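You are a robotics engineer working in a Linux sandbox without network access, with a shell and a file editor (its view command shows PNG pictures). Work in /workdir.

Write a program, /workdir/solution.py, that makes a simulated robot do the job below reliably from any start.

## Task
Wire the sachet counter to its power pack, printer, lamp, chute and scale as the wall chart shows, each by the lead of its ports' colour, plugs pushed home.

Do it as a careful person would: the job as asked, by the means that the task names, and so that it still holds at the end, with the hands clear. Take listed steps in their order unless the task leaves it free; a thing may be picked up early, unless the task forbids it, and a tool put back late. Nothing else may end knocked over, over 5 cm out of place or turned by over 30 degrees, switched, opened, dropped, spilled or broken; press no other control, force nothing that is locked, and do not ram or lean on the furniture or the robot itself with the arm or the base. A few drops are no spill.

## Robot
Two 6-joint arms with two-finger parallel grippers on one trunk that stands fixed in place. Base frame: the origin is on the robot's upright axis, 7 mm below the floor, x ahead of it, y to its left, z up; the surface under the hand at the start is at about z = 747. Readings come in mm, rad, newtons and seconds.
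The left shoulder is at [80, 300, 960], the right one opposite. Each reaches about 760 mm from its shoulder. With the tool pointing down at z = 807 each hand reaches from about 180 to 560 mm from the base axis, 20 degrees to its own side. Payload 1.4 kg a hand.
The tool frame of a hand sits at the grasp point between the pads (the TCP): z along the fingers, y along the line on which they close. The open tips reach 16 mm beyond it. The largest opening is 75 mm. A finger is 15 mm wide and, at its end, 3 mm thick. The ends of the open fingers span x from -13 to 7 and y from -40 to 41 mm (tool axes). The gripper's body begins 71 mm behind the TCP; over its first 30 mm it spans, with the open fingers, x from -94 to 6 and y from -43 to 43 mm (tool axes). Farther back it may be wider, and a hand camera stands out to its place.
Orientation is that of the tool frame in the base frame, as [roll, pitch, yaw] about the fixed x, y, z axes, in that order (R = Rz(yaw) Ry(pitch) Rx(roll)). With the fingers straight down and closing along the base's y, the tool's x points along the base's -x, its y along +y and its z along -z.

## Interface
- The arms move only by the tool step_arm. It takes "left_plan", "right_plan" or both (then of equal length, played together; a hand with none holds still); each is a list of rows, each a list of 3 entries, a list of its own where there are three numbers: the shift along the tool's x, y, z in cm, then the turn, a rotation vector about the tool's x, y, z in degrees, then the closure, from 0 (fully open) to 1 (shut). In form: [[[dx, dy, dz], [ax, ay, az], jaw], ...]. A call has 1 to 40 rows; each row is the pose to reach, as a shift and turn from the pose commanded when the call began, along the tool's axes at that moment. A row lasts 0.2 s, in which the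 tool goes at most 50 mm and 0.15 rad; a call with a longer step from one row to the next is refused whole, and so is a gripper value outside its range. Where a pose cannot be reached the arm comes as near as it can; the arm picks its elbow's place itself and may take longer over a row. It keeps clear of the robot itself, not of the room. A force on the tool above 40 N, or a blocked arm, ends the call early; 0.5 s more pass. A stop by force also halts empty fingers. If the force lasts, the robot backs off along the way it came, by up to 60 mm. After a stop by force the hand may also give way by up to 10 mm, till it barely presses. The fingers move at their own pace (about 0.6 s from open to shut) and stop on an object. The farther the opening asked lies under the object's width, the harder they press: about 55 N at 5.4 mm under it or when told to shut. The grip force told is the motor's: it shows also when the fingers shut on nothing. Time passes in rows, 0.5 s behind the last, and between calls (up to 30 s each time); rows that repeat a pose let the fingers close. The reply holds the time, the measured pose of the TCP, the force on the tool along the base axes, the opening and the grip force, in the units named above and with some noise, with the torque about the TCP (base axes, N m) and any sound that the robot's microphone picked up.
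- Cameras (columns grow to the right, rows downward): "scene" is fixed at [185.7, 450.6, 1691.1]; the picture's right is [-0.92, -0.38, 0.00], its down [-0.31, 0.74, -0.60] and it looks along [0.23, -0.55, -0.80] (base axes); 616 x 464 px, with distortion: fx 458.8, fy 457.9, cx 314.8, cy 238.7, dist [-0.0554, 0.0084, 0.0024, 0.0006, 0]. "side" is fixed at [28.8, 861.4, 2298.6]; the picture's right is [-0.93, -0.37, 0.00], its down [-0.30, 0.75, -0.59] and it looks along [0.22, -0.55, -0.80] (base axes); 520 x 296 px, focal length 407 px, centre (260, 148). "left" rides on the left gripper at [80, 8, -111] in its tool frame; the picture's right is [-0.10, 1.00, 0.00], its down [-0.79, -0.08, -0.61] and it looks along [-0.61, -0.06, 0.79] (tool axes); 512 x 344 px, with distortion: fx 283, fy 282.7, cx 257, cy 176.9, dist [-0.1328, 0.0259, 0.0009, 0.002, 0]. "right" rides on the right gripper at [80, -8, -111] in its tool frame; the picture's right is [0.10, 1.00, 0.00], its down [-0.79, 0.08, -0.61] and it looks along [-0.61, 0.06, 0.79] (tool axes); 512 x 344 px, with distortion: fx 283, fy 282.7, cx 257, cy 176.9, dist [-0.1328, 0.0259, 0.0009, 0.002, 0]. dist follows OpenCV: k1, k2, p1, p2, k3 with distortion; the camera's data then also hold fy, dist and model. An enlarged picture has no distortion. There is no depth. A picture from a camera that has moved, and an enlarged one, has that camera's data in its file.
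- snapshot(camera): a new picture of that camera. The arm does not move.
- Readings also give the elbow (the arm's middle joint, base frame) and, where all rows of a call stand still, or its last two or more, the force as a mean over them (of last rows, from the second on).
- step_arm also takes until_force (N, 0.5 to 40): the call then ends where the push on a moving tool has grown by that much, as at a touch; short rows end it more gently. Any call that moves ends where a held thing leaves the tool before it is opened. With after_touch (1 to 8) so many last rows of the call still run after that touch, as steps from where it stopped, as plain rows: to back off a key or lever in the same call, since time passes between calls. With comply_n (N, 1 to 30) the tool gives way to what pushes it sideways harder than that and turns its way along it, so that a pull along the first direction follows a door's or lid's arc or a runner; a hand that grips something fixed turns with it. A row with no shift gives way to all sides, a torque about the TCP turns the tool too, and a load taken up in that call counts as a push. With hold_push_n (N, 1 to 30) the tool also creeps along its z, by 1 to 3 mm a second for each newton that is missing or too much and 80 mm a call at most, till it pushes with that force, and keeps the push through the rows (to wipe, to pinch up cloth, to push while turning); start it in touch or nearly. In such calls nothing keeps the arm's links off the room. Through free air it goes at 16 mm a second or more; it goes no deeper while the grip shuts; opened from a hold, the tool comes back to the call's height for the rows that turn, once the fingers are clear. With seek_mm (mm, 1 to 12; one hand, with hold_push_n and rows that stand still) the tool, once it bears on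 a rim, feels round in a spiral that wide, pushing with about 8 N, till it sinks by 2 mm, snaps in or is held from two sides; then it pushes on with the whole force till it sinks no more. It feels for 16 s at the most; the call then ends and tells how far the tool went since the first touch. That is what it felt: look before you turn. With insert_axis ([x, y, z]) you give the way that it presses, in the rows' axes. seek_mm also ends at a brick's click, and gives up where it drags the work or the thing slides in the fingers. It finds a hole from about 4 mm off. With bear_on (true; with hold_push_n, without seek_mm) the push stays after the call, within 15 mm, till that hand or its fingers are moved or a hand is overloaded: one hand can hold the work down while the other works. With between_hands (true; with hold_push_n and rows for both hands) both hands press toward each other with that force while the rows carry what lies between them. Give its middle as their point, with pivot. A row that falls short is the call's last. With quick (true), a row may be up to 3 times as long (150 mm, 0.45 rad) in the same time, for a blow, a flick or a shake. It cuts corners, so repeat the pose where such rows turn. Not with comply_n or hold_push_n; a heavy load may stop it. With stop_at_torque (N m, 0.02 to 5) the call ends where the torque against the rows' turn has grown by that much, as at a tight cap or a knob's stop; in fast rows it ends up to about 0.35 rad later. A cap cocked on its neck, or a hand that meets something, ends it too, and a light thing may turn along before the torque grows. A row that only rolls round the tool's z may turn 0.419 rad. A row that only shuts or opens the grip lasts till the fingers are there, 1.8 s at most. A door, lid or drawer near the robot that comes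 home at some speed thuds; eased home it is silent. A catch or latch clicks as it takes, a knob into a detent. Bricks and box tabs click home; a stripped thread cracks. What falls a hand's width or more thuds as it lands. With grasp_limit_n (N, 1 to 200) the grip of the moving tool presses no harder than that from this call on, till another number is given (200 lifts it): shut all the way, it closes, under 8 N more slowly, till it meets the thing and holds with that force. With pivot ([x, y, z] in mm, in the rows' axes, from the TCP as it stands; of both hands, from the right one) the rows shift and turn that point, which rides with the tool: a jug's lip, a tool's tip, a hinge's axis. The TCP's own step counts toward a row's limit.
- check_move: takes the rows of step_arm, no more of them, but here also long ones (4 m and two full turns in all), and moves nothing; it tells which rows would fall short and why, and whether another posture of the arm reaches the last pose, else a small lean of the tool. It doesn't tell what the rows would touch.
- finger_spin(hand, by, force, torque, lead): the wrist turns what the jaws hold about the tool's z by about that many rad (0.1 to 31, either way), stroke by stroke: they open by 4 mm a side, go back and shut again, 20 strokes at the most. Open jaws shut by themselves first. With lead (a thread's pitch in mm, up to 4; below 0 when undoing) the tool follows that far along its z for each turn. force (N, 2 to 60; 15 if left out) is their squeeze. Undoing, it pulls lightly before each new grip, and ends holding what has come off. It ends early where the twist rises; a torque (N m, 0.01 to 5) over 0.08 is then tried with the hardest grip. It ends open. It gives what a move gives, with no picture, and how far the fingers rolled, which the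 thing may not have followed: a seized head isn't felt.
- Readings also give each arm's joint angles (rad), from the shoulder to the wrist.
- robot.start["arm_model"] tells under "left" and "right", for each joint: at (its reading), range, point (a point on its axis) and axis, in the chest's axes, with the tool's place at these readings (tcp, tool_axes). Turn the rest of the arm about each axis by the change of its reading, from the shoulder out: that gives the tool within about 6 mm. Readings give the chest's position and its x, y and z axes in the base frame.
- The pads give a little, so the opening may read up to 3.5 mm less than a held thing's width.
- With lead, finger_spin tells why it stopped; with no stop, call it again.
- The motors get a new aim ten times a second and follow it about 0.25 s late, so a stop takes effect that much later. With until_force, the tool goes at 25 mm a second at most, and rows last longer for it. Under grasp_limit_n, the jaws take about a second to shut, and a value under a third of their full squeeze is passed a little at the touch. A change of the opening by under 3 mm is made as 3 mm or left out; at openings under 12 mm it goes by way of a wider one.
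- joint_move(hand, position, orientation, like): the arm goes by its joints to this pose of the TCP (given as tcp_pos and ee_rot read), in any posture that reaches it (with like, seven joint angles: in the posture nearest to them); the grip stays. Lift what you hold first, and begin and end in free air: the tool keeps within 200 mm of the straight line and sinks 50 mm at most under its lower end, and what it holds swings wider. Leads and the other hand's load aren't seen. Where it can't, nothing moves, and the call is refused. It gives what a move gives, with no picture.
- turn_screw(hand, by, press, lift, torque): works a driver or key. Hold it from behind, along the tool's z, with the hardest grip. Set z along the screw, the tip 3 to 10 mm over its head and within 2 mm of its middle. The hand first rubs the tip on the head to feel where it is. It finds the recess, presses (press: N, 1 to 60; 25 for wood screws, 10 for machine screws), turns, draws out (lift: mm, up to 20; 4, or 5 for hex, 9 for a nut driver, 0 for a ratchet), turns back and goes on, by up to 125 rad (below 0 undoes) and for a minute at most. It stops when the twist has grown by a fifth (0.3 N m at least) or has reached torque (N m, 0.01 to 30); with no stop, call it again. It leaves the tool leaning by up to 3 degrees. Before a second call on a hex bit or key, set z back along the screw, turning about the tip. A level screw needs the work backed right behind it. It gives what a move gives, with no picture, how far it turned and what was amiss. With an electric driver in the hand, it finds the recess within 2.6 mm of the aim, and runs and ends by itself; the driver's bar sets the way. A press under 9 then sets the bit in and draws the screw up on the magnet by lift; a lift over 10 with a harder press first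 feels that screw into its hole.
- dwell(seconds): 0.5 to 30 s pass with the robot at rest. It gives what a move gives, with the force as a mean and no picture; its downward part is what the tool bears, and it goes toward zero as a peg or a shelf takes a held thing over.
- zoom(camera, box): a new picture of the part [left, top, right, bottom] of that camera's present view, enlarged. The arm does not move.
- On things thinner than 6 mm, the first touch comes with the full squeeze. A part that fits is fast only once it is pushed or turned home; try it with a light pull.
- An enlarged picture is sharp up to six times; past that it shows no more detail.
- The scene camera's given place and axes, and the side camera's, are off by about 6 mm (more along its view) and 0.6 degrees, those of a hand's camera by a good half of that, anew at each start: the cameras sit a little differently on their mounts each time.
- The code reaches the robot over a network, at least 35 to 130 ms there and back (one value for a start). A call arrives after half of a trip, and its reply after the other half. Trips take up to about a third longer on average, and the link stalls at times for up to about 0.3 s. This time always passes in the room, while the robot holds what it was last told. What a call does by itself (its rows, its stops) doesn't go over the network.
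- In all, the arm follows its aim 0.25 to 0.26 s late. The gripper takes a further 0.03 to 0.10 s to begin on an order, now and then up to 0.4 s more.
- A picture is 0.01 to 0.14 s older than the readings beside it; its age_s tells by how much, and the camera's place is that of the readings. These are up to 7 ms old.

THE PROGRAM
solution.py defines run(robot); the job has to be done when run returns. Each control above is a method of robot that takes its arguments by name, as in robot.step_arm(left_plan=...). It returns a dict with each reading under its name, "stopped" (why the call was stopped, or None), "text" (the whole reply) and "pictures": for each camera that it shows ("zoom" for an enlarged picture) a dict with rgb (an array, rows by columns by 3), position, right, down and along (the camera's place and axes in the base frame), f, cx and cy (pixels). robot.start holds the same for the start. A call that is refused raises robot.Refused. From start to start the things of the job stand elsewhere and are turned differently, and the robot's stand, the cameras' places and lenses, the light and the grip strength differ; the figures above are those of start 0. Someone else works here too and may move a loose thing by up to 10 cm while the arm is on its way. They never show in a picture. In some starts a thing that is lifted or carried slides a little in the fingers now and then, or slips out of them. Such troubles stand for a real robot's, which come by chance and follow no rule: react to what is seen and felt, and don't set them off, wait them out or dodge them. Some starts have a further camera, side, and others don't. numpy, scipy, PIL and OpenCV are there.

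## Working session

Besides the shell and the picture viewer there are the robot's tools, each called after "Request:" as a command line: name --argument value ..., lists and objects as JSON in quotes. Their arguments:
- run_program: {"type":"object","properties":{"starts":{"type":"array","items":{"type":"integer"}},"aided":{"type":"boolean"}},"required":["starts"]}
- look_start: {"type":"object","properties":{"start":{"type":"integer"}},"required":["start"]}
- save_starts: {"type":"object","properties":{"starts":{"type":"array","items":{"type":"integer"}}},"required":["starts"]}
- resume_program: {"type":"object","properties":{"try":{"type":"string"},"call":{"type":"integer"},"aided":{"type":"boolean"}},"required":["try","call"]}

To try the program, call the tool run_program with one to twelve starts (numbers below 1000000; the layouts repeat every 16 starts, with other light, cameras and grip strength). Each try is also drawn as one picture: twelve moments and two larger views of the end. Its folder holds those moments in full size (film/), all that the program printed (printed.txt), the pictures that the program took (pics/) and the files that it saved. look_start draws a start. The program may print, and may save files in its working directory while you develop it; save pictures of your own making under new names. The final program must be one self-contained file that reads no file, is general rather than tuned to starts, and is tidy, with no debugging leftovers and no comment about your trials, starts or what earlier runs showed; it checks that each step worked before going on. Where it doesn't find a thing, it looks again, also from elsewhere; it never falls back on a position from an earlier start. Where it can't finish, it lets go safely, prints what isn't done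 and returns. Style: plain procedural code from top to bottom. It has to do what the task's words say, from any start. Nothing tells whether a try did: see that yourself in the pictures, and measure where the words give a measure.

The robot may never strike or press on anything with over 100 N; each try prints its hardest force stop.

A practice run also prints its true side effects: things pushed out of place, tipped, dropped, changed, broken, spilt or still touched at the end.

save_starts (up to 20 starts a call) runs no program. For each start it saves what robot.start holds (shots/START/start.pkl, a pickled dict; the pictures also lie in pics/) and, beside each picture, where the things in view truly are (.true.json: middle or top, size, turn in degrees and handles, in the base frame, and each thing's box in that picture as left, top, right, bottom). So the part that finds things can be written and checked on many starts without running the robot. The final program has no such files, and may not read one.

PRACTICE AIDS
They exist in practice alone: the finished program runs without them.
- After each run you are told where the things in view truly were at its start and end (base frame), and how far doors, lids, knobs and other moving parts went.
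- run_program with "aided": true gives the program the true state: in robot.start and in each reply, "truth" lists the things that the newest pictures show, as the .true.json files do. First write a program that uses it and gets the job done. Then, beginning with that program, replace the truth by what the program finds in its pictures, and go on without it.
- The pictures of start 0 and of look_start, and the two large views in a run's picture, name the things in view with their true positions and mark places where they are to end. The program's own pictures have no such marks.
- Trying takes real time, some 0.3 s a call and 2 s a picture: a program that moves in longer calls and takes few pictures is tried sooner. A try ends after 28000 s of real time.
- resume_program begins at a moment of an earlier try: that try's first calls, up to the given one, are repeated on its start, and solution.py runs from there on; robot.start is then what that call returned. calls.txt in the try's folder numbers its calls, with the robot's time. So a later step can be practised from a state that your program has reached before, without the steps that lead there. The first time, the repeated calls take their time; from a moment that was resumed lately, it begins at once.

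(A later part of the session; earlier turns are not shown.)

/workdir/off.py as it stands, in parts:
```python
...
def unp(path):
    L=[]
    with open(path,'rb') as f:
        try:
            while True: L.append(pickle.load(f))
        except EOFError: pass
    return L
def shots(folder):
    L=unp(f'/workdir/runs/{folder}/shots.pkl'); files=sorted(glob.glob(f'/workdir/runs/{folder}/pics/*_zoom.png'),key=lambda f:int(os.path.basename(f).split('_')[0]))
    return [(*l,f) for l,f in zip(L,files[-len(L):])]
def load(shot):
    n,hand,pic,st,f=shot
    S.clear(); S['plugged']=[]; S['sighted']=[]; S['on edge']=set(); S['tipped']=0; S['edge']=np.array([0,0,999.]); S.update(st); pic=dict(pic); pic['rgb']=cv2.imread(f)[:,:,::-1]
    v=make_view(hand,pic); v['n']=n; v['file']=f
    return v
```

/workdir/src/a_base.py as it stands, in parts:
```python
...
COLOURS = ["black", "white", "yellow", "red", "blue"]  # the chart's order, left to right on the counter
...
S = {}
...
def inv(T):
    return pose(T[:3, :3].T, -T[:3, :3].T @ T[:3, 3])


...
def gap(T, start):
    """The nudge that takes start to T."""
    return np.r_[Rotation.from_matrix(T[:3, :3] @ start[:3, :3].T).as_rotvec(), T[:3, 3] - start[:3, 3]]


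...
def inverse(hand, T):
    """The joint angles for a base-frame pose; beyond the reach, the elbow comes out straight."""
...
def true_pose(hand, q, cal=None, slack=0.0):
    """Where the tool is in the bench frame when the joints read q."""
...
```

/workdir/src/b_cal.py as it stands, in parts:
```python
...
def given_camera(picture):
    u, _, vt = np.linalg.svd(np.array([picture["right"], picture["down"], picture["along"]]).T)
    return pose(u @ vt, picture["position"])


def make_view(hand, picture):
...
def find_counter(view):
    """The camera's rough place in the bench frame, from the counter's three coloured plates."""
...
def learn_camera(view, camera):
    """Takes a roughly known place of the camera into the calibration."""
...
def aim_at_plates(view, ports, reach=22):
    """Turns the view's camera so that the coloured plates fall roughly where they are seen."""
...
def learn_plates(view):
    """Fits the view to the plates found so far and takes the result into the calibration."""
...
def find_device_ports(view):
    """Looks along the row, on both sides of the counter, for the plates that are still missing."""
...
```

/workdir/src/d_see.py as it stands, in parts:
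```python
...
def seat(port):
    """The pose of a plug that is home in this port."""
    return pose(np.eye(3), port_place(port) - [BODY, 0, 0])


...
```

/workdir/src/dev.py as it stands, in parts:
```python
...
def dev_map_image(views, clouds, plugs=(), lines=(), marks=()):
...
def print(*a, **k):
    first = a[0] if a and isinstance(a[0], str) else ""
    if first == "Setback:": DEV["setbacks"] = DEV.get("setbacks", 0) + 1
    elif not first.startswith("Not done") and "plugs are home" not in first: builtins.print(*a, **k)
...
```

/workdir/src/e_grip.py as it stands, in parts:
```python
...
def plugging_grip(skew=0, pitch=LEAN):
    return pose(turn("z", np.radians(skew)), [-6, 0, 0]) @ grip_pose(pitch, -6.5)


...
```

```bash
cd /workdir && cat src/c_plan.py; cat src/dev.py; cat off.py; cat res.sh; cat mp.py
```

```text
# ---------------------------------------------------------------- moving about

def hand_points(hand, opening):
    """Balls (x, y, z, radius) in the tool frame that outline the hand, its camera and its wrist."""
    balls = [[x, s * (opening / 2 + thick), z, 0] for z, front, thick in FINGER for x in (front, 6.5) for s in (-1, 1)]
    balls += [[x, y, z, 0] for x in (-94, 6.5) for y in (-44, 44) for z in (-70, -100)]
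    return np.array(balls + [[87, 8 * SIDE[hand], -120, 18], [*WRIST, 36]])


def arm_balls(hand, q, opening):
    """The middles, in the base frame, and the radii of balls that outline the hand and the wrist's motors."""
    balls, T = hand_points(hand, opening), forward(hand, q)
    link = turn("z", -SIDE[hand] * q[0]) @ turn("y", q[1] + q[2] + q[3])
    motors = apply(T, WRIST) + np.array([[-62, 0, 0], [0, 0, -WRIST_LINK]]) @ link.T
    return np.concatenate([apply(T, balls[:, :3]), motors]), np.append(balls[:, 3], [36, 42])


def to_trunk(points, radius):
    shelf = np.maximum(points[:, 0] - TRUNK_FRONT, np.abs(points[:, 2] - TRUNK_MIDDLE) - TRUNK_HALF)
    shoulder = np.maximum(np.hypot(points[:, 0] - 60, np.abs(points[:, 1]) - 300) - 46, points[:, 2] - 1000)
    return (np.minimum(shelf, shoulder) - radius).min()


def clearance(hand, q, opening):
    """The least distance of the hand and wrist from the room and from the trunk, which the robot avoids by its readings."""
    points, radius = arm_balls(hand, q + S["cal"][HAND_AT[hand]:][:6], opening)
    x, y, z = apply(inv(bench_in_base(S["cal"])), points).T
    ports = [port_place(port)[1] for port in S["found"]]
    room = min((np.maximum(-x, z - 220) - radius).min(), to_trunk(points, radius), to_trunk(*arm_balls(hand, q, opening)) - 5)
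    room = min(room, (z - TABLE - radius)[radius > 0].min())
    if len(ports) == 10:
        weights = np.max([WEIGHTS[0] - x, max(ports) + WEIGHTS[1] - y, z - TABLE - 70], axis=0)
        room = min(room, (weights - radius).min(), (y - min(ports) + 175 - radius).min())
    return room


def room_at(hand, T, opening):
    """The clearance at a pose, in mm; the room left to the joints' ends counts at 200 mm a radian."""
    q = joints_for(hand, T)
    room = 200 * joint_room(q)
    return room if room < 0 else min(room, clearance(hand, q, opening))


def lowest(hand, T):
    balls = hand_points(hand, 20.0)
    return (apply(T, balls[:, :3])[:, 2] - balls[:, 3]).min()


def distance_to(T, opening, points):
    """How far bench-frame points stay from the fingers, and from the gap between them, at the pose T."""
    x, y, z = apply(inv(T), points).T
    depth, front, thick = np.array(FINGER[::-1]).T
    sides = [x - 6.5, 0.67 * (np.interp(z, depth, front) - x), np.abs(y) - opening / 2 - np.interp(z, depth, thick), z - 16]
    return np.max(sides, axis=0)


def allowed(hand, path):
    """Asks the robot whether the arm would get through these joint aims."""
    rows = rows_for(hand, path[::-1 - len(path) // 40][::-1])
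    text = S["robot"].check_move(**{hand + "_plan": rows})["text"]
    dev_check(hand, path, text)  # DEV
    return "fall short" not in text


def find_way(hand, q0, q1, tether):
    """Rows from q0 to q1 that keep the hand clear, above the plugs and within a cord's reach, or None."""
    start, goal, opening = true_pose(hand, q0), true_pose(hand, q1), max(S["opening"][hand], 17.0)

    def margins(q):
        T = true_pose(hand, q)
        slack = tether[1] - np.linalg.norm(T[:3, 3] - tether[0]) if tether else 0
        return np.array([200 * joint_room(q) - 4, clearance(hand, q, opening) - 15, lowest(hand, T) - 20, slack])

    need = np.minimum(0, np.minimum(margins(q0), margins(q1))) - 2
    swept = between(hand, q0, q1, 22.0, 0.1)
    shares = np.arange(1, len(swept) + 1) / len(swept)
    bows = [0, 0, 0], None, [0, 0, 35], [-35, 0, 0], [-35, 0, 35], [35, 0, 0], [-70, 0, 35], [0, 0, 80], [70, 0, 0], [35, 0, 130]
    for least, bow in itertools.product((need, np.minimum(need, [0, -12, 0, 0])), bows):
        path = swept
        if bow is not None:
            places = [start[:3, 3] * (1 - t) + goal[:3, 3] * t + np.sin(np.pi * t) * np.array(bow) for t in shares]
            path = [joints_for(hand, pose(true_pose(hand, q)[:3, :3], place)) for q, place in zip(swept, places)]
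        if all((margins(q) > least).all() for q in path) and allowed(hand, path):
            return [q for a, b in zip([q0] + path, path) for q in between(hand, a, b, 35.0, 0.14)]
    return None


def travel(hand, goal, tether=None):
    path = find_way(hand, S["aim"][hand], joints_for(hand, goal), tether)
    if path is None:
        raise Trouble("no clear way for the %s arm" % hand)
    go(hand, path + path[-1:])


def best_pose(hand, poses, need=8):
    """The first of these poses that leaves the arm enough room, or else the roomiest."""
    return max(poses, key=lambda T: min(need, room_at(hand, T, S["opening"][hand])))


def park_joints(hand):
    return inverse(hand, tool(0, 25, [270, 345 * SIDE[hand], 1060]))


def reset_aim(hand):
    """Commands the parked pose outright, since a stop leaves the command at a place that is not told."""
    parked = forward(hand, park_joints(hand))
    take_reply(S["robot"].joint_move(hand=hand, position=list(parked[:3, 3]),
                                     orientation=list(Rotation.from_matrix(parked[:3, :3]).as_euler("xyz"))))
    S["aim"][hand] = park_joints(hand)
    S["stopped"].discard(hand)


def is_parked(hand):
    return np.abs(S["aim"][hand] - park_joints(hand)).max() < 0.05


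def park(hand):
    """Takes an arm out of the way. Where no way is found, the robot picks its own."""
    if not is_parked(hand):
        path = find_way(hand, S["aim"][hand], park_joints(hand), None)
        if path:
            go(hand, path + path[-1:])
    if hand in S["stopped"] or not is_parked(hand):
        reset_aim(hand)


def make_way_for(hand):
    """Parks the other arm, and this one too if it has been stopped."""
    for arm in SIDE:
        if arm != hand or arm in S["stopped"]:
            park(arm)


def get_ready(robot):
    """Draws both arms back from the work and calibrates them."""
    S.clear()
    S.update(robot=robot, reply=robot.start, found=list(range(5)), doubt=np.diag(PRIOR ** 2), cal=np.zeros(len(PRIOR)),
             plugged=[], snapped={}, suspect=[], snaps=0, surveys=0, idle=0, tried=[], sighted=[], stopped=set(),
             edge=np.array([0, 0, np.inf]), slack=dict.fromkeys(SIDE, 0.0), opening=dict.fromkeys(SIDE, OPEN))
    S["cal"][PORT_Y:PORT_Y + 5] = PORT_PITCH * np.arange(2, -3, -1)
    S["lens"] = {hand: robot.start["pictures"][hand] for hand in SIDE}
    S["given mount"] = {hand: inv(read_pose(hand)) @ given_camera(S["lens"][hand]) for hand in SIDE}
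    S["mount"] = dict(S["given mount"])
    S["on edge"] = set()
    S["trail"] = {hand: 0.85 * np.array([FRICTION, FRICTION]) for hand in SIDE}
    S["aim"] = {hand: read_joints(hand) for hand in SIDE}
    for hand in SIDE:
        start = read_pose(hand)
        back = inverse(hand, shifted(start, x=min(0, 290 - start[0, 3]), z=np.clip(980 - start[2, 3], -10, 80)))
        play(hand, between(hand, S["aim"][hand], back) + between(hand, back, park_joints(hand)))
        reset_aim(hand)
    for hand in SIDE:
        calibrate_mount(hand)
        calibrate_arm(hand)
        park(hand)
    find_missing_ports()
    dev_print("cal", S["cal"][:14], np.degrees(S["cal"][14:24]), np.degrees(S["cal"][24:]))  # DEV


import pickle, time, os
np.set_printoptions(precision=2, suppress=True, linewidth=200, legacy="1.25")
DEV = {"n": 0, "log": None}
def dev_print(*a):
    if DEV["log"] is None: DEV["log"] = open("log.txt", "a")
    print("[%s|%d]" % (S["reply"].get("t"), DEV["n"]), *[round(float(x), 2) if isinstance(x, (float, np.floating)) else x for x in a], file=DEV["log"], flush=True)
def dev_state():
    return {k: v for k, v in S.items() if k not in ("robot", "lens", "map")}
def dev_reply(r):
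    DEV["n"] += 1
    extra = [l for l in r["text"].split("\n") if not l.startswith(("left_", "right_", "t:", "chest", "left joints", "right joints", "stops so far", "hardest"))]
    if extra: dev_print("   >>", extra)
    with open("replies.pkl", "ab") as f: pickle.dump((DEV["n"], dict(S["aim"]), {k: v for k, v in r.items() if k not in ("pictures", "text")}), f)
def dev_picture(hand, picture):
    DEV["n"] += 1
    if not os.path.exists("lens.pkl"): pickle.dump(S["lens"], open("lens.pkl", "wb"))
    st = dev_state(); st["reply"] = {k: v for k, v in S["reply"].items() if k not in ("pictures", "text")}
    with open("shots.pkl", "ab") as f: pickle.dump((DEV["n"], hand, {k: v for k, v in picture.items() if k != "rgb"}, st), f)
def dev_truth(colour, near=None):
    ts = [t for t in S["reply"].get("truth") or [] if t["name"] == colour + " plug"]
    out = []
    for t in ts:
        heading = t["yaw"] + 90 - np.degrees(S["cal"][0])
        p = apply(inv(bench_in_base(S["cal"])), t["centre"]) - (PIN[colour] - BOOT) / 2 * np.array([np.cos(np.radians(heading)), np.sin(np.radians(heading)), 0])
        out.append(np.r_[p, wrap(heading), t["tilt"]])
    if near is not None and out: return min(out, key=lambda o: np.linalg.norm(o[:2] - near[:2]))
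    return out
def dev_save(name, rgb):
    os.makedirs("dbg", exist_ok=True)
    cv2.imwrite("dbg/%04d_%s.jpg" % (DEV["n"], name), np.clip(rgb, 0, 255).astype(np.uint8)[:, :, ::-1], [cv2.IMWRITE_JPEG_QUALITY, 92])
def dev_map_image(views, clouds, plugs=(), lines=(), marks=()):
    grid = map_grid(); a = np.zeros(grid.shape); best = np.zeros(grid.shape[:2])
    for view in views:
        shade, ground, seen, _ = top_view(view, grid)
        w = np.minimum(cv2.distanceTransform(np.uint8(seen), cv2.DIST_L2, 3), 30) / np.linalg.norm(grid - view["camera"][:3, 3], axis=2) ** 2
        a[w > best] = np.clip(120 * np.exp(shade - ground), 0, 255)[w > best]; best = np.maximum(best, w)
    b = np.ascontiguousarray(np.full(a.shape, 110.0) * (best > 0)[..., None]); a = np.ascontiguousarray(a)
    px = lambda p: np.round(np.asarray(p)[..., :2] - MAP_CORNER).astype(np.int32)
    for c, rgb in zip(COLOURS, [(0, 0, 0), (255, 255, 255), (255, 220, 0), (255, 0, 0), (0, 60, 255)]):
        for p in px(clouds[c]): b[max(p[1] - 1, 0):p[1] + 1, max(p[0] - 1, 0):p[0] + 1] = rgb
    for line in lines: cv2.polylines(b, [px(line)], False, (0, 255, 255), 1)
    shape = [[-16, 11, 0], [16, 11, 0], [30, 0, 0], [16, -11, 0], [-16, -11, 0]]
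    for p in plugs: cv2.polylines(a, [px(apply(p, shape))], True, (0, 255, 0), 1)
    for p in marks: cv2.polylines(a, [px(apply(p, 0.7 * np.array(shape)))], True, (255, 0, 255), 2)
    return [np.ascontiguousarray(i.transpose(1, 0, 2)[::-1, ::-1]).astype(np.uint8) for i in (a, b)]
def dev_resume(robot, folder, n):
    with open("/workdir/runs/%s/shots.pkl" % folder, "rb") as f:
        while True:
            k, hand, pic, st = pickle.load(f)
            if k > n: break
    assert k == n + 1
    S.clear(); S.update(st); S["robot"] = robot; S["reply"] = robot.start; DEV["n"] = n
    if isinstance(S["snapped"], set): S["snapped"] = dict.fromkeys(S["snapped"], 5.0)
    S["lens"] = pickle.load(open("/workdir/runs/%s/lens.pkl" % folder, "rb"))
def dev_overlay(view, colour, plugs):
    im = view["image"]; im = np.clip(255 * (im / np.percentile(im, 99)) ** 0.7, 0, 255).astype(np.uint8).copy()
    for plug, rgb in zip(plugs, [(0, 255, 0), (255, 0, 255)]):
        for p in project(view, view["camera"], apply(plug, plug_edges(colour, apply(inv(plug), view["camera"][:3, 3])).mean(0))):
            cv2.circle(im, tuple(int(round(x * 16)) for x in p), 16, rgb, -1, cv2.LINE_AA, 4)
    return im[::-1, ::-1].copy()
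def dev_fit(views, colour, guess, plug, match):
    dev_print("  fit", colour, gap(inv(guess) @ plug, np.eye(4)) * [57.3, 57.3, 57.3, 1, 1, 1], match)
    dev_save("fit", np.hstack([dev_overlay(v, colour, [plug]) for v in views]))
def dev_check(hand, path, text):
    DEV["n"] += 1
    if "fall short" in text or DEV["n"] < 14: dev_print("   check", text[:200], [int(clearance(hand, q, 17)) for q in path])
def dev_move(views, clouds, ends, move):
    marks = [] if move is None else [move["thing"]] + ([move["target"]] if move["target"] is not None else [])
    if move: dev_print("MOVE", move["hand"], move["colour"], move["port"], "behind", move["behind"], [np.r_[m[:2, 3], heading_of(m)].round() for m in marks], "grip", np.round(move["grip"][:3, 2], 1), round(move["cost"]), "s%d" % move["skew"] if move.get("skew") else "")
    DEV["map"] = np.hstack(dev_map_image(views, clouds, [e["plug"] for e in ends if e["plug"] is not None], [e["line"] for e in ends], marks + ([lying(*move["landed"])] if move and move["behind"] else [])))
    dev_save("map", DEV["map"])

import builtins
def print(*a, **k):
    first = a[0] if a and isinstance(a[0], str) else ""
    if first == "Setback:": DEV["setbacks"] = DEV.get("setbacks", 0) + 1
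    elif not first.startswith("Not done") and "plugs are home" not in first: builtins.print(*a, **k)
def dev_end(home):
    builtins.print("home", len(home), "plugged", len(S["plugged"]), "setbacks", DEV.get("setbacks", 0))
# offline helpers
import glob,pickle,sys,os
os.environ["OMP_NUM_THREADS"]=os.environ["OPENBLAS_NUM_THREADS"]="1"
os.system("rm -f /workdir/v/m.png")
for f in sorted(glob.glob('/workdir/src/[a-g]_*.py'))+['/workdir/src/dev.py']: exec(open(f).read())
from mont import mont
QUIET=[False]
def dev_print(*a):
    if not QUIET[0]: print(*[round(float(x),2) if isinstance(x,(float,np.floating)) else x for x in a])
def dev_save(*a): pass
def unp(path):
    L=[]
    with open(path,'rb') as f:
        try:
            while True: L.append(pickle.load(f))
        except EOFError: pass
    return L
def shots(folder):
    L=unp(f'/workdir/runs/{folder}/shots.pkl'); files=sorted(glob.glob(f'/workdir/runs/{folder}/pics/*_zoom.png'),key=lambda f:int(os.path.basename(f).split('_')[0]))
    return [(*l,f) for l,f in zip(L,files[-len(L):])]
def load(shot):
    n,hand,pic,st,f=shot
    S.clear(); S['plugged']=[]; S['sighted']=[]; S['on edge']=set(); S['tipped']=0; S['edge']=np.array([0,0,999.]); S.update(st); pic=dict(pic); pic['rgb']=cv2.imread(f)[:,:,::-1]
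    v=make_view(hand,pic); v['n']=n; v['file']=f
    return v
#!/bin/bash
# res.sh folder n moves "python statements": build a solution that resumes
cat src/[a-f]_*.py src/dev.py > solution.py
cat >> solution.py <<F
def run(robot):
    dev_resume(robot, "$1", $2)
    $4
    for _ in range($3):
        if len(S["plugged"]) < 10: attempt(do_next_move)
    dev_end([])
F
# mp.py run:n,n,...  -> maps (photo + clouds), cropped
import sys,cv2,numpy as np,glob,os
if os.path.exists('v/m.png'): os.remove('v/m.png')
ims=[]; both=os.environ.get('B','1')=='1'; sc=float(os.environ.get('SC','0.8'))
for a in sys.argv[1:]:
    r,ns=a.split(':'); fs=sorted(glob.glob(f'runs/{r}/dbg/*_map.jpg')); ids=[int(os.path.basename(f)[:4]) for f in fs]
    pick=[]
    for part in ns.split(','):
        if '-' in part: lo,hi=map(int,part.split('-')); pick+=[i for i,n in enumerate(ids) if lo<=n<=hi]
        else: pick.append(int(np.argmin(np.abs(np.array(ids)-int(part)))))
    for i in pick:
        im=cv2.imread(fs[i]); A,B=im[:,130:1010].copy(),im[:,1210:2090]
        cv2.putText(A,'%s:%d'%(r.split('start')[1],ids[i]),(4,300),0,0.7,(0,255,255),2)
        ims+=[A,B] if both else [A]
while len(ims)%2: ims.append(ims[0]*0)
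cv2.imwrite('v/m.png',cv2.resize(np.vstack([np.hstack(ims[i:i+2]) for i in range(0,len(ims),2)]),None,fx=sc,fy=sc,interpolation=cv2.INTER_AREA))
```

```bash
cd /workdir && head -c 1500 runs/049_start4011/printed.txt; echo; ls runs/049_start4011 runs/049_start4011/pics | head -90 | tr '\n' ' '; sed -n 1,5p runs/049_start4011/calls.txt | cut -c1-200
```

```text
Setback: the blue plug does not go in
Setback: the blue plug does not go in
Setback: the blue plug does not go in
Setback: the blue plug does not go in
Setback: the blue plug does not go in
Setback: the blue plug does not go in
Setback: the blue plug does not go in
Setback: the blue plug does not go in
Setback: the blue plug does not go in
Traceback (most recent call last):
  File "solution.py", line 1806, in run
    home = wire_up()
  File "solution.py", line 1797, in wire_up
    attempt(do_next_move)
    ~~~~~~~^^^^^^^^^^^^^^
  File "solution.py", line 1782, in attempt
    return step(*arguments)
  File "solution.py", line 1773, in do_next_move
    shift_lead(move, clouds)
    ~~~~~~~~~~^^^^^^^^^^^^^^
  File "solution.py", line 1257, in shift_lead
    hand, colour, grip, height = move["hand"], move["colour"], move["grip"], carry_height(move, clouds)
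                                                                             ~~~~~~~~~~~~^^^^^^^^^^^^^^
  File "solution.py", line 1250, in carry_height
    if all(room_at(move["hand"], T, 17.0) > 8 and free_room(colour, T @ inv(grip), move["behind"], grip, below) > 3 for T in way):
       ~~~^^^^^^^^^^^^^^^^^^^^^^^^^^^^^^^^^^^^^^^^^^^^^^^^^^^^^^^^^^^^^^^^^^^^^^^^^^^^^^^^^^^^^^^^^^^^^^^^^^^^^^^^^^^^^^^^^^^^^^^
runs/049_start4011: calls.txt film film.png pics printed.txt solution.py  runs/049_start4011/pics: 000_left.json 000_left.png 000_right.json 000_right.png 000_scene.json 000_scene.png 000_side.json 000_side.png 007_zoom.json 007_zoom.png 009_zoom.json 009_zoom.png 012_zoom.json 012_zoom.png 015_zoom.json 015_zoom.png 018_zoom.json 018_zoom.png 022_zoom.json 022_zoom.png 026_zoom.json 026_zoom.png 029_zoom.json 029_zoom.png 033_zoom.json 033_zoom.png 036_zoom.json 036_zoom.png 039_zoom.json 039_zoom.png 043_zoom.json 043_zoom.png 047_zoom.json 047_zoom.png 052_zoom.json 052_zoom.png 054_zoom.json 054_zoom.png 056_zoom.json 056_zoom.png 060_zoom.json 060_zoom.png 063_zoom.json 063_zoom.png 066_zoom.json 066_zoom.png 070_zoom.json 070_zoom.png 073_zoom.json 073_zoom.png 077_zoom.json 077_zoom.png 080_zoom.json 080_zoom.png 083_zoom.json 083_zoom.png 087_zoom.json 087_zoom.png 090_zoom.json 090_zoom.png 097_zoom.json 097_zoom.png 098_zoom.json 098_zoom.png 1000_zoom.json 1000_zoom.png 1001_zoom.json 1001_zoom.png 1013_zoom.json 1013_zoom.png 1014_zoom.json 1014_zoom.png 1027_zoom.json 1027_zoom.png 1028_zoom.json 1028_zoom.png 102_zoom.json 102_zoom.png 103_zoom.json 103_zoom.png 1040_zoom.json 1 2.8 s step_arm
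2 3.7 s joint_move
3 6.5 s step_arm
4 7.4 s joint_move
5 9.2 s step_arm
```

```bash
cd /workdir && cat runs/049_start4011/pics/083_zoom.json; echo; cat runs/049_start4011/pics/000_right.json; echo; cat mont.py; python3 - <<'E'
from mont import mont
import cv2,numpy as np
ims=[cv2.imread(f'runs/049_start4011/pics/{n:03d}_zoom.png') for n in (73,77,80,83,87,90)]
print([i.shape for i in ims])
ims=[cv2.resize(i[::-1,::-1],None,fx=0.8,fy=0.8) for i in ims]
cv2.imwrite('v/m.png',np.vstack([np.hstack(ims[:3]),np.hstack(ims[3:])]))
E
```

```text
{"position": [287.9, -113.1, 877.5], "right": [0.4843, 0.8734, -0.0519], "down": [0.1243, -0.01, 0.9922], "along": [0.8661, -0.487, -0.1134], "f": 292.0, "cx": 259.5, "cy": 213.4, "age_s": 0.074}
{"position": [318.5, -311.3, 996.3], "right": [-0.1025, 0.9947, -0.0118], "down": [0.7788, 0.0876, 0.6212], "along": [0.6189, 0.0545, -0.7836], "f": 283.0, "cx": 257.0, "cy": 176.9, "fy": 282.7, "dist": [-0.1328, 0.0259, 0.0009, 0.002, 0], "model": "radial", "age_s": 0.081}
import sys,cv2,numpy as np,glob,os
def mont(files,out,cols=3,w=512,rot=True,h=None):
    ims=[]
    for f in files:
        im=cv2.imread(f) if isinstance(f,str) else f
        if rot and isinstance(f,str) and im.shape[1]==512: im=im[::-1,::-1]
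        hh=h or int(w*346/512)
        s=min(w/im.shape[1],hh/im.shape[0])
        im=cv2.resize(im,None,fx=s,fy=s,interpolation=cv2.INTER_AREA if s<1 else cv2.INTER_CUBIC)
        c=np.zeros((hh,w,3),np.uint8); c[:min(hh,im.shape[0]),:min(w,im.shape[1])]=im[:hh,:w]
        if isinstance(f,str): cv2.putText(c,os.path.basename(f)[:-4],(4,14),0,0.5,(0,255,255),1)
        ims.append(c)
    while len(ims)%cols: ims.append(ims[0]*0)
    cv2.imwrite(out,np.vstack([np.hstack(ims[i:i+cols]) for i in range(0,len(ims),cols)]))
if __name__=='__main__':
    mont(sys.argv[3:],'v/m.png',int(sys.argv[1]),int(sys.argv[2]))
[(346, 512, 3), (346, 512, 3), (346, 512, 3), (346, 512, 3), (346, 512, 3), (346, 512, 3)]
```

View /workdir/v/m.png

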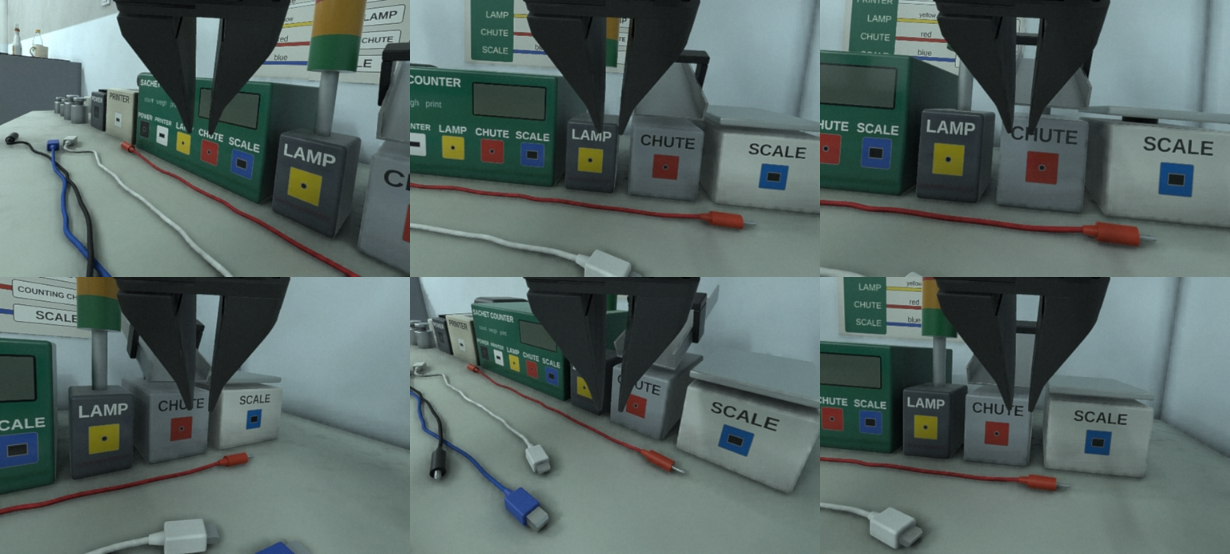

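```bash
cd /workdir && cat > t63.py <<'E'
import sys,json
exec(open('off.py').read())
folder=sys.argv[1]
def pic(name):
    p=json.load(open(f'runs/{folder}/pics/{name}.json')); p['rgb']=cv2.imread(f'runs/{folder}/pics/{name}.png')[:,:,::-1]; return p
ref=unp(f'runs/{sys.argv[2]}/shots.pkl')
st0=ref[0][3]; last=ref[40][3]
S.clear(); S.update(st0); S['mount']=last['mount']
S['reply']=dict(S['reply'],left_width=10.,right_width=10.)
print('ref cal',last['cal'][:14])
ns=sorted(int(os.path.basename(f).split('_')[0]) for f in glob.glob(f'runs/{folder}/pics/*_zoom.png'))
begun=set()
for n in ns:
    if n>92: break
    p=pic('%03d_zoom'%n)
    if abs(p['f']-292)>8: continue
    hand='left' if n<50 else 'right'
    v=make_view(hand,p)
    print(n,hand,end=' ')
    if hand not in begun:
        c=find_counter(v)
        if c is None: print('none'); continue
        learn_camera(v,c)
        if learn_plates(v): begun.add(hand); find_device_ports(v)
    else:
        aim_at_plates(v,S['found'])
        if learn_plates(v): find_device_ports(v)
    print('     ',S['cal'][9:14])
pickle.dump({k:v for k,v in S.items()},open('cache/s63.pkl','wb'))
E
python3 t63.py 049_start4011 050_start4011 2>&1 | tail -70
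```

```text
ref cal [   0.02  533.35   15.84  776.71  100.     50.      0.    -50.   -100.    297.59  194.86 -170.07 -257.22 -375.62]
12 left learn left 5 0.0 [-0.04 -0.05 -0.01 -0.06  0.01 -0.08]
port black [  0.   297.44  -0.09] 0.93
port white [  0.   194.82  -0.11] 0.97
port yellow [   0.   -169.96   -0.02] 0.96
      [ 297.44  194.82 -169.96    0.      0.  ]
15 left learn left 6 2.1 [-0.21  0.26  0.11  5.12  3.61 -0.48]
port red [   0.   -257.21    0.  ] 0.97
      [ 297.44  194.82 -170.09 -257.21    0.  ]
18 left learn left 6 8.7 [-0.1  -0.03 -0.29 -2.63 -1.15 -0.11]
      [ 297.44  194.82 -170.11 -257.01    0.  ]
22 left learn left 5 3.7 [-0.13  0.01 -0.13 -1.44 -0.72 -0.89]
      [ 296.23  194.34 -170.07 -256.85    0.  ]
26 left learn left 6 3.0 [-0.04  0.1  -0.18 -1.28  0.08  1.23]
      [ 297.    194.85 -170.14 -257.08    0.  ]
29 left learn left 8 2.6 [ 0.02 -0.25  0.2   0.14 -0.09  0.34]
      [ 297.21  194.91 -170.08 -256.94    0.  ]
33 left learn left 6 2.8 [-0.13 -0.03  0.1   0.38  0.44  0.75]
      [ 297.48  194.86 -170.08 -256.96    0.  ]
36 left learn left 4 2.1 [-0.05  0.   -0.05 -0.89 -0.39  0.66]
      [ 297.57  194.87 -170.05 -256.89    0.  ]
39 left learn left 3 2.2 [-0.1   0.08  0.14 -0.12  0.32  0.2 ]
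      [ 297.56  194.87 -170.03 -256.85    0.  ]
43 left learn left 6 0.8 [-0.1  -0.08  0.07 -0.21  0.02  0.01]
      [ 297.61  194.88 -170.   -256.79    0.  ]
47 left learn left 4 2.8 [-0.12 -0.01  0.11  0.14  0.55  0.31]
      [ 297.54  194.83 -170.01 -256.8     0.  ]
56 right learn right 8 0.4 [ 0.13  0.05 -0.02  0.12 -0.94  0.17]
port blue [   0.   -375.53    0.08] 0.99
      [ 297.48  194.8  -170.07 -257.04 -375.53]
60 right learn right 8 3.9 [ 0.09  0.12 -0.07  3.94 -3.28 -1.25]
      [ 297.42  194.79 -170.09 -257.04 -375.53]
63 right learn right 6 10.2 [ 0.12  0.17  0.37 -1.05  1.57  0.39]
      [ 297.54  194.82 -170.02 -256.8  -375.53]
66 right learn right 5 4.2 [ 0.09  0.23 -0.04 -0.81  0.79 -0.65]
      [ 297.45  194.79 -170.05 -256.87 -375.03]
70 right learn right 6 3.5 [-0.02  0.06  0.22  0.66  0.53  0.28]
      [ 297.5   194.81 -170.11 -256.92 -375.14]
73 right learn right 7 6.2 [-0.07 -0.63 -0.04  0.1  -1.36  0.38]
      [ 297.57  194.83 -170.07 -256.88 -374.92]
77 right learn right 7 4.6 [ 0.07 -0.12 -0.13  0.71 -0.5   0.15]
      [ 297.57  194.83 -170.08 -257.05 -375.53]
80 right learn right 5 2.4 [ 0.04 -0.17  0.06  0.22  0.45  0.66]
      [ 297.57  194.83 -170.08 -257.14 -375.71]
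83 right learn right 4 4.0 [ 0.13 -0.02 -0.13  0.5  -0.57  0.03]
      [ 297.59  194.83 -170.09 -257.2  -375.83]
87 right learn right 7 4.8 [ 0.1  -0.26 -0.01 -0.07 -0.96  0.83]
      [ 297.67  194.86 -170.05 -257.09 -375.43]
90 right learn right 5 2.4 [ 0.06 -0.1  -0.12 -0.09 -0.52  0.4 ]
      [ 297.66  194.86 -170.06 -257.11 -375.46]
```

```bash
cd /workdir && cat > t64.py <<'E'
import sys,json
exec(open('off.py').read())
folder=sys.argv[1]
S.update(pickle.load(open('cache/s63.pkl','rb')))
ns=sorted(int(os.path.basename(f).split('_')[0]) for f in glob.glob(f'runs/{folder}/pics/*_zoom.png'))
for n in ns:
    p=json.load(open(f'runs/{folder}/pics/%03d_zoom.json'%n))
    hand='right'
    q=inverse(hand, given_camera(p) @ inv(S["given mount"][hand]))
    T=true_pose(hand,q)
    if n>100 and T[1,3]<-320 and T[0,3]>-75 and T[2,3]<30 and p['f']<600: print(n,round(p['f']),T[:3,3].round(1),gap(T,seat(9)@plugging_grip())[:3]*57)
E
python3 t64.py 049_start4011 | head -70; wc -l runs/049_start4011/calls.txt
```

```text
731 458 [ -67.1 -359.8    5.5] [3.17 1.19 1.51]
744 447 [ -64.4 -361.3    0.8] [2.71 0.33 0.96]
758 448 [ -62.6 -361.9    0.1] [2.7  0.32 0.64]
771 450 [ -64.3 -363.3    0.4] [2.64 0.2  1.4 ]
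784 453 [ -65.3 -362.9   -0.1] [2.81 0.37 0.72]
846 461 [ -66.9 -362.5    5.7] [2.48 1.13 1.15]
859 443 [ -61.2 -363.5   -2.1] [ 2.77 -3.71  0.83]
873 448 [ -63.  -362.7   -2.3] [ 2.76 -3.66  0.8 ]
886 446 [ -61.8 -363.4   -2.4] [ 2.98 -3.8   1.18]
899 448 [ -63.  -363.2   -1.9] [ 2.5  -3.84  1.26]
1001 464 [ -68.  -363.7    6. ] [2.6  1.02 1.17]
1014 448 [ -63.4 -363.6    0.2] [2.92 0.7  0.62]
1028 455 [ -66.  -362.9    2.4] [3.2  1.13 0.72]
1041 453 [ -64.8 -362.6    2.6] [3.33 1.12 0.34]
1054 452 [ -65.4 -362.6    0.9] [3.01 1.13 0.53]
1154 460 [ -66.7 -365.2    6.4] [2.13 1.1  1.16]
1167 448 [ -63.6 -364.7    0.5] [ 2.45 -0.27  0.87]
1181 462 [ -68.2 -364.4    0.3] [2.31 0.13 0.56]
1194 459 [ -66.8 -365.     1.2] [ 2.71 -0.04  0.29]
1207 462 [ -68.  -364.5    1. ] [2.59 0.14 0.63]
1304 471 [ -70.1 -364.7    4.9] [2.03 0.89 1.24]
1318 458 [ -65.3 -366.2   -2.3] [ 2.2  -5.26  0.69]
1331 465 [ -69.9 -365.3   -2.5] [ 2.14 -4.59  0.54]
1344 462 [ -67.3 -364.6   -1.3] [ 1.98 -4.65  0.7 ]
1357 470 [ -70.3 -365.2   -4. ] [ 2.14 -4.3   0.6 ]
1418 468 [ -68.2 -364.2    5.5] [2.1  0.78 1.05]
1431 449 [ -64.  -365.    -1.5] [ 2.3  -2.26  0.32]
1445 460 [ -67.3 -365.3   -1.2] [ 2.93 -1.93  0.41]
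1458 454 [ -65.3 -365.4   -1.8] [ 3.48 -1.99  0.66]
1471 454 [ -64.8 -365.3   -1.8] [ 2.96 -2.07  0.97]
1568 470 [ -69.3 -364.3    4.9] [2.24 0.86 1.28]
1581 446 [ -63.4 -365.5   -3.3] [ 2.3  -0.19  0.98]
1595 467 [ -70.7 -364.8   -0.9] [2.34 0.2  0.55]
1608 467 [ -70.7 -365.2   -0.4] [2.9  0.02 1.35]
1621 461 [ -68.4 -364.6    0.4] [ 2.72 -0.06  1.89]
1912 471 [ -69.9 -366.5    6. ] [1.87 0.94 0.74]
1925 455 [ -65.  -368.1   -1.1] [2.77 0.04 0.05]
1938 458 [ -65.6 -367.6    0. ] [ 2.5  -0.01  0.21]
1952 456 [ -64.8 -367.4    2.2] [ 2.37 -0.34 -0.1 ]
1965 458 [ -65.9 -367.8    0.5] [ 1.72 -0.41  0.37]
2027 471 [ -69.5 -366.5    5.9] [1.96 0.85 0.8 ]
2040 460 [ -66.5 -367.5   -3.9] [ 3.19 -3.56  0.29]
2054 460 [ -66.8 -366.6   -1. ] [ 2.41 -3.6   0.09]
2067 465 [ -68.5 -366.8   -2.6] [ 2.16 -3.41  0.24]
2080 463 [ -67.9 -367.4   -2.7] [ 2.47 -3.31  0.32]
2048 runs/049_start4011/calls.txt
```

```bash
cd /workdir && ls runs/049_start4011/film; grep -n "" runs/049_start4011/calls.txt | sed -n '650,735p' | cut -d: -f2 | tr '\n' ';'
```

```text
00_0s.png
01_47s.png
02_136s.png
03_216s.png
04_341s.png
05_646s.png
06_798s.png
07_1093s.png
08_1345s.png
09_1657s.png
10_2261s.png
11_2469s.png
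650 784.4 s step_arm;651 784.5 s check_move;652 786.9 s step_arm;653 787.0 s zoom;654 787.1 s zoom;655 787.2 s check_move;656 789.2 s step_arm;657 789.4 s zoom;658 789.5 s zoom;659 792.0 s check_move;660 794.6 s step_arm;661 794.7 s check_move;662 798.3 s step_arm;663 798.5 s zoom;664 799.0 s zoom;665 799.5 s check_move;666 801.3 s step_arm;667 801.4 s zoom;668 803.1 s step_arm;669 804.3 s step_arm;670 805.2 s step_arm;671 807.0 s step_arm;672 808.2 s step_arm;673 809.4 s step_arm;674 811.0 s step_arm;675 811.1 s check_move;676 815.8 s step_arm;677 817.2 s step_arm;678 817.3 s zoom;679 817.7 s zoom;680 819.0 s step_arm;681 820.0 s step_arm;682 820.9 s step_arm;683 821.7 s step_arm;684 822.5 s step_arm;685 823.5 s step_arm;686 825.5 s step_arm;687 827.5 s step_arm;688 829.6 s step_arm;689 831.8 s step_arm;690 833.4 s step_arm;691 833.5 s zoom;692 834.1 s zoom;693 835.6 s step_arm;694 836.6 s step_arm;695 837.4 s step_arm;696 838.2 s step_arm;697 839.1 s step_arm;698 840.1 s step_arm;699 842.1 s step_arm;700 844.1 s step_arm;701 846.0 s step_arm;702 848.2 s step_arm;703 849.8 s step_arm;704 849.9 s zoom;705 850.4 s zoom;706 851.8 s step_arm;707 852.8 s step_arm;708 853.8 s step_arm;709 854.9 s step_arm;710 855.9 s step_arm;711 857.3 s step_arm;712 859.3 s step_arm;713 861.4 s step_arm;714 863.2 s step_arm;715 865.4 s step_arm;716 867.0 s step_arm;717 867.1 s zoom;718 867.5 s zoom;719 869.0 s step_arm;720 870.0 s step_arm;721 871.0 s step_arm;722 872.1 s step_arm;723 873.1 s step_arm;724 874.3 s step_arm;725 876.3 s step_arm;726 878.1 s step_arm;727 880.0 s step_arm;728 882.2 s step_arm;729 883.8 s step_arm;730 883.9 s zoom;731 884.3 s zoom;732 885.8 s step_arm;733 886.8 s step_arm;734 887.9 s step_arm;735 888.9 s step_arm;
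```

View /workdir/runs/049_start4011/film.png

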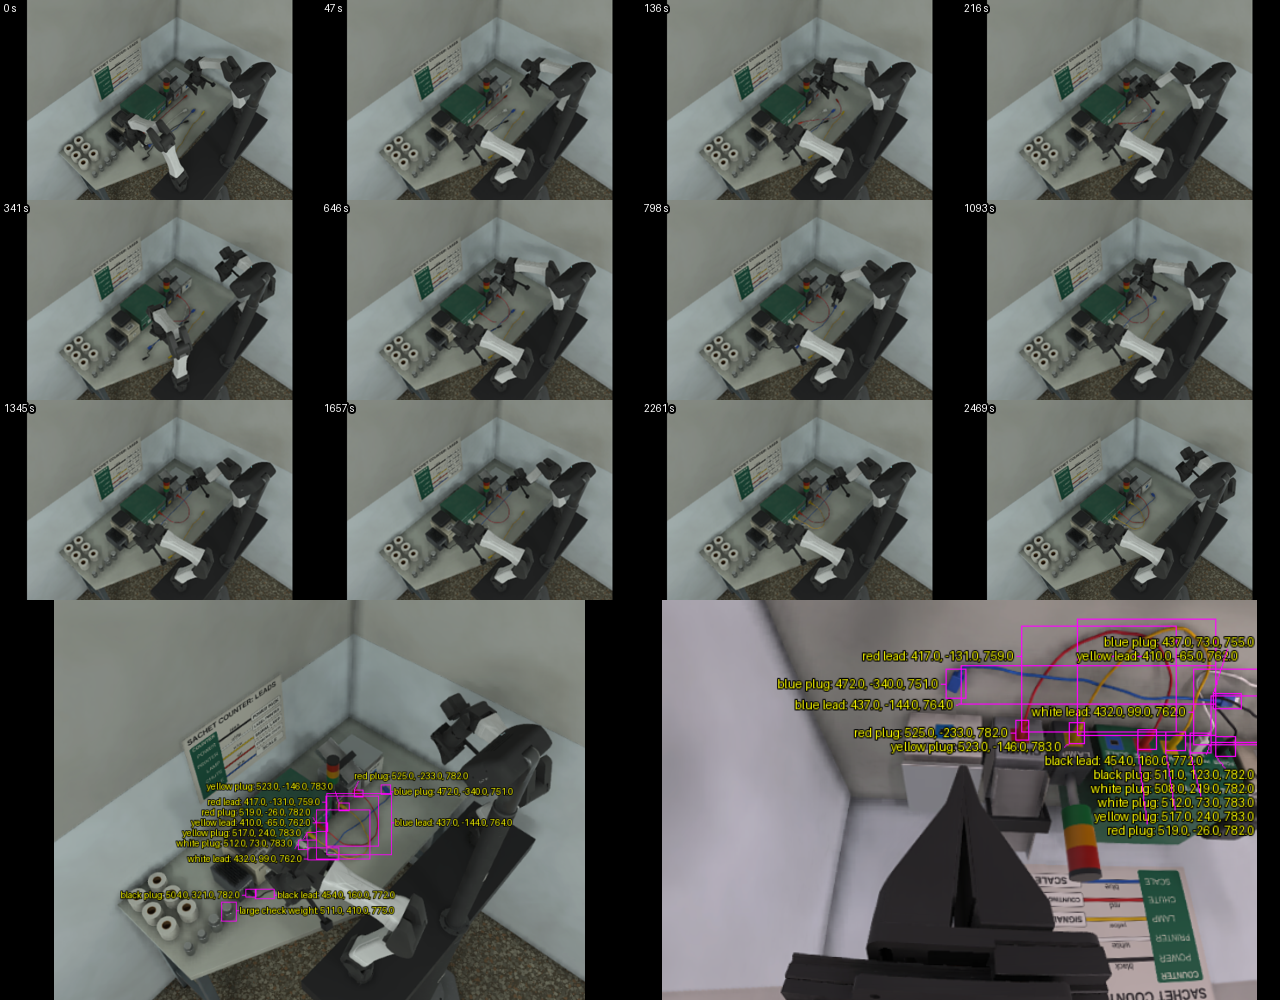

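```bash
cd /workdir && cat > t65.py <<'E'
import sys,json
exec(open('off.py').read())
folder=sys.argv[1]
S.update(pickle.load(open('cache/s63.pkl','rb')))
S['reply']=dict(S['reply'],left_width=0.,right_width=0.)
def pic(name):
    p=json.load(open(f'runs/{folder}/pics/{name}.json')); p['rgb']=cv2.imread(f'runs/{folder}/pics/{name}.png')[:,:,::-1]; return p
ns=sorted(int(os.path.basename(f).split('_')[0]) for f in glob.glob(f'runs/{folder}/pics/*_zoom.png'))
sur=[]
for n in ns:
    p=json.load(open(f'runs/{folder}/pics/%03d_zoom.json'%n))
    if n>92 and p['position'][2]>1040: sur.append(n)
groups=[sur[i:i+8] for i in range(0,len(sur),8)]
print([g[0] for g in groups])
ims=[]
lo,hi=map(int,sys.argv[2].split('-'))
for g in groups:
    if not lo<=g[0]<=hi: continue
    views=[]
    for n in g:
        p=pic('%03d_zoom'%n); views.append(make_view('left' if p['position'][1]>0 else 'right',p))
    a,b=dev_map_image(views,{c:np.zeros((0,3)) for c in COLOURS})
    a=a[:,130:1010,::-1].copy(); cv2.putText(a,str(g[0]),(4,300),0,0.7,(0,255,255),2); ims.append(a)
while len(ims)%2: ims.append(ims[0]*0)
sc=float(os.environ.get('SC','0.7'))
cv2.imwrite('v/m.png',cv2.resize(np.vstack([np.hstack(ims[i:i+2]) for i in range(0,len(ims),2)]),None,fx=sc,fy=sc,interpolation=cv2.INTER_AREA))
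E
python3 t65.py 049_start4011 400-950
```

```text
[97, 142, 225, 282, 320, 398, 434, 518, 570, 607, 658, 694, 809, 924, 962, 1079, 1119, 1231, 1269, 1382, 1495, 1533, 1645, 1684, 1725, 1766, 1819, 1875, 1989, 2104]
```

View /workdir/v/m.png

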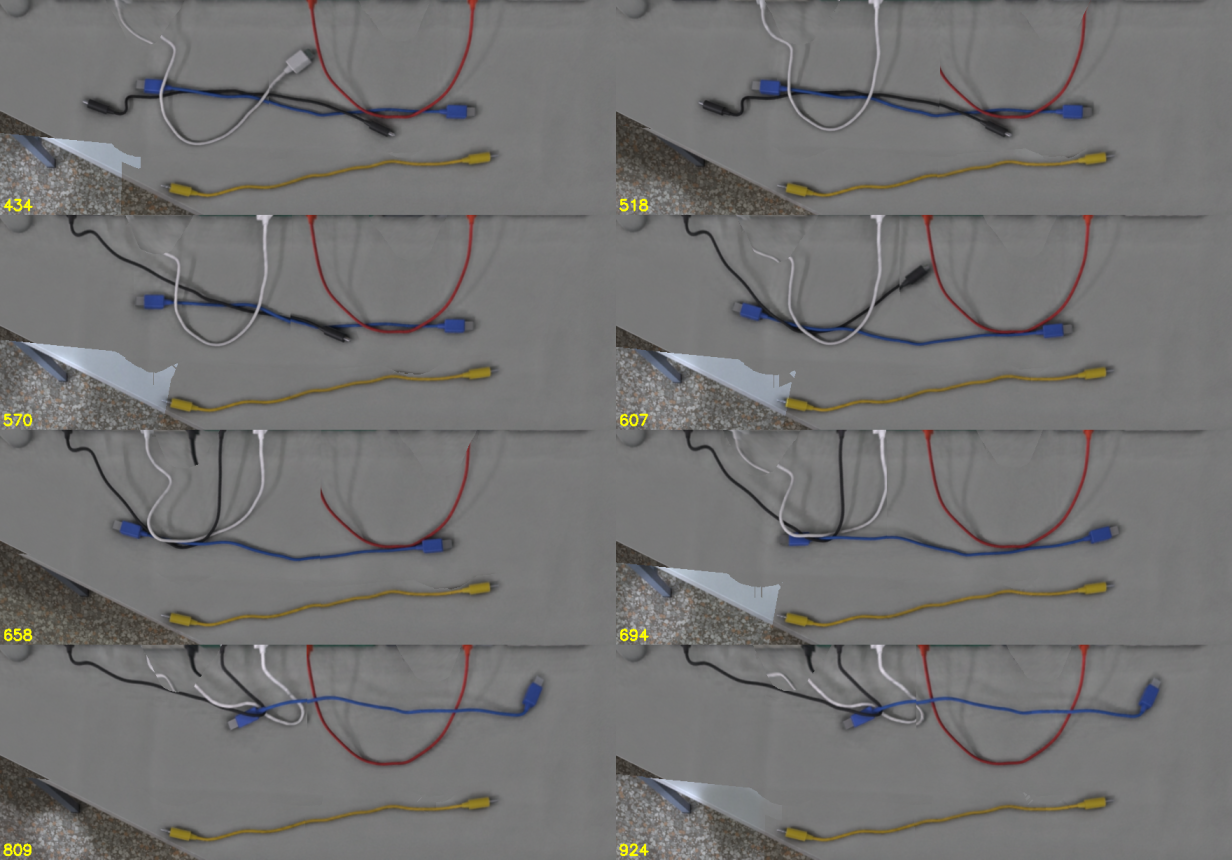

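```bash
cd /workdir && cp cache/s63.pkl cache/s63_4011.pkl; python3 t63.py 049_start4004 050_start4004 2>&1 | tail -2; sort runs/049_start4004/printed.txt | uniq -c; SC=0.6 python3 t65.py 049_start4004 90-620
```

```text
90 right learn right 7 3.6 [ 0.23 -0.07 -0.01 -0.55  0.38  0.51]
      [ 297.31  194.77 -170.07 -256.95 -374.99]
      1 9 of 10 plugs are home.
      1 Not done: the white plug is not seen home in the printer.
      8 Setback: the fingers do not hold the white lead
      1 Setback: the white lead does not lie as it seemed to
[100, 158, 213, 252, 315, 354, 409, 448, 502, 541, 598, 636, 674, 716, 758, 797, 837, 873, 913, 952, 993, 1028, 1083, 1121, 1189, 1241, 1276, 1318, 1357, 1396, 1437, 1475, 1516, 1553, 1593, 1634, 1673, 1710, 1752, 1794, 1834, 1869, 1910, 1947, 1985, 2025, 2062, 2096, 2139, 2174, 2212, 2250, 2287, 2325, 2366, 2410, 2450, 2479, 2520, 2558]
```

View /workdir/v/m.png

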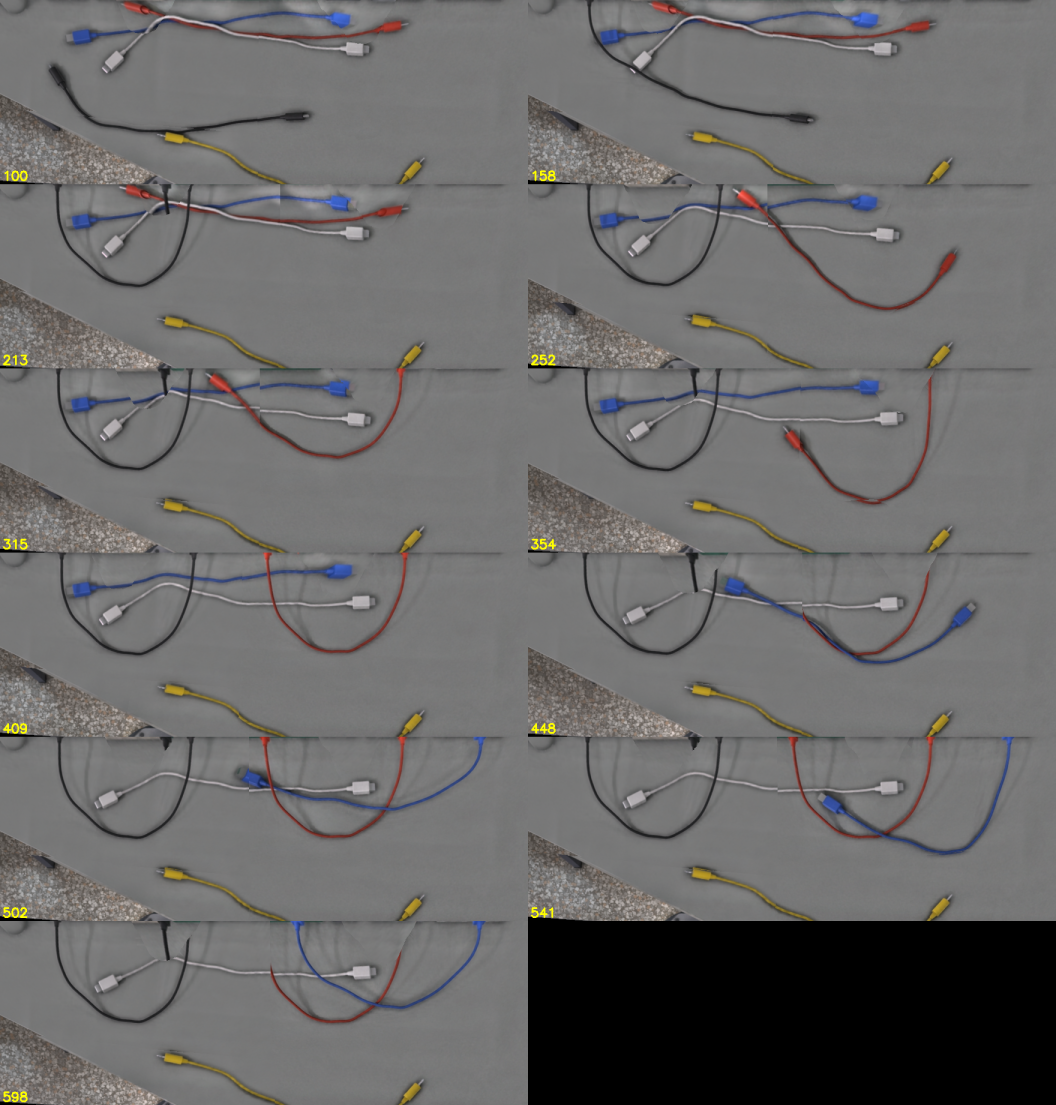

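```bash
cd /workdir && SC=0.6 python3 t65.py 049_start4004 620-1130
```

```text
[100, 158, 213, 252, 315, 354, 409, 448, 502, 541, 598, 636, 674, 716, 758, 797, 837, 873, 913, 952, 993, 1028, 1083, 1121, 1189, 1241, 1276, 1318, 1357, 1396, 1437, 1475, 1516, 1553, 1593, 1634, 1673, 1710, 1752, 1794, 1834, 1869, 1910, 1947, 1985, 2025, 2062, 2096, 2139, 2174, 2212, 2250, 2287, 2325, 2366, 2410, 2450, 2479, 2520, 2558]
```

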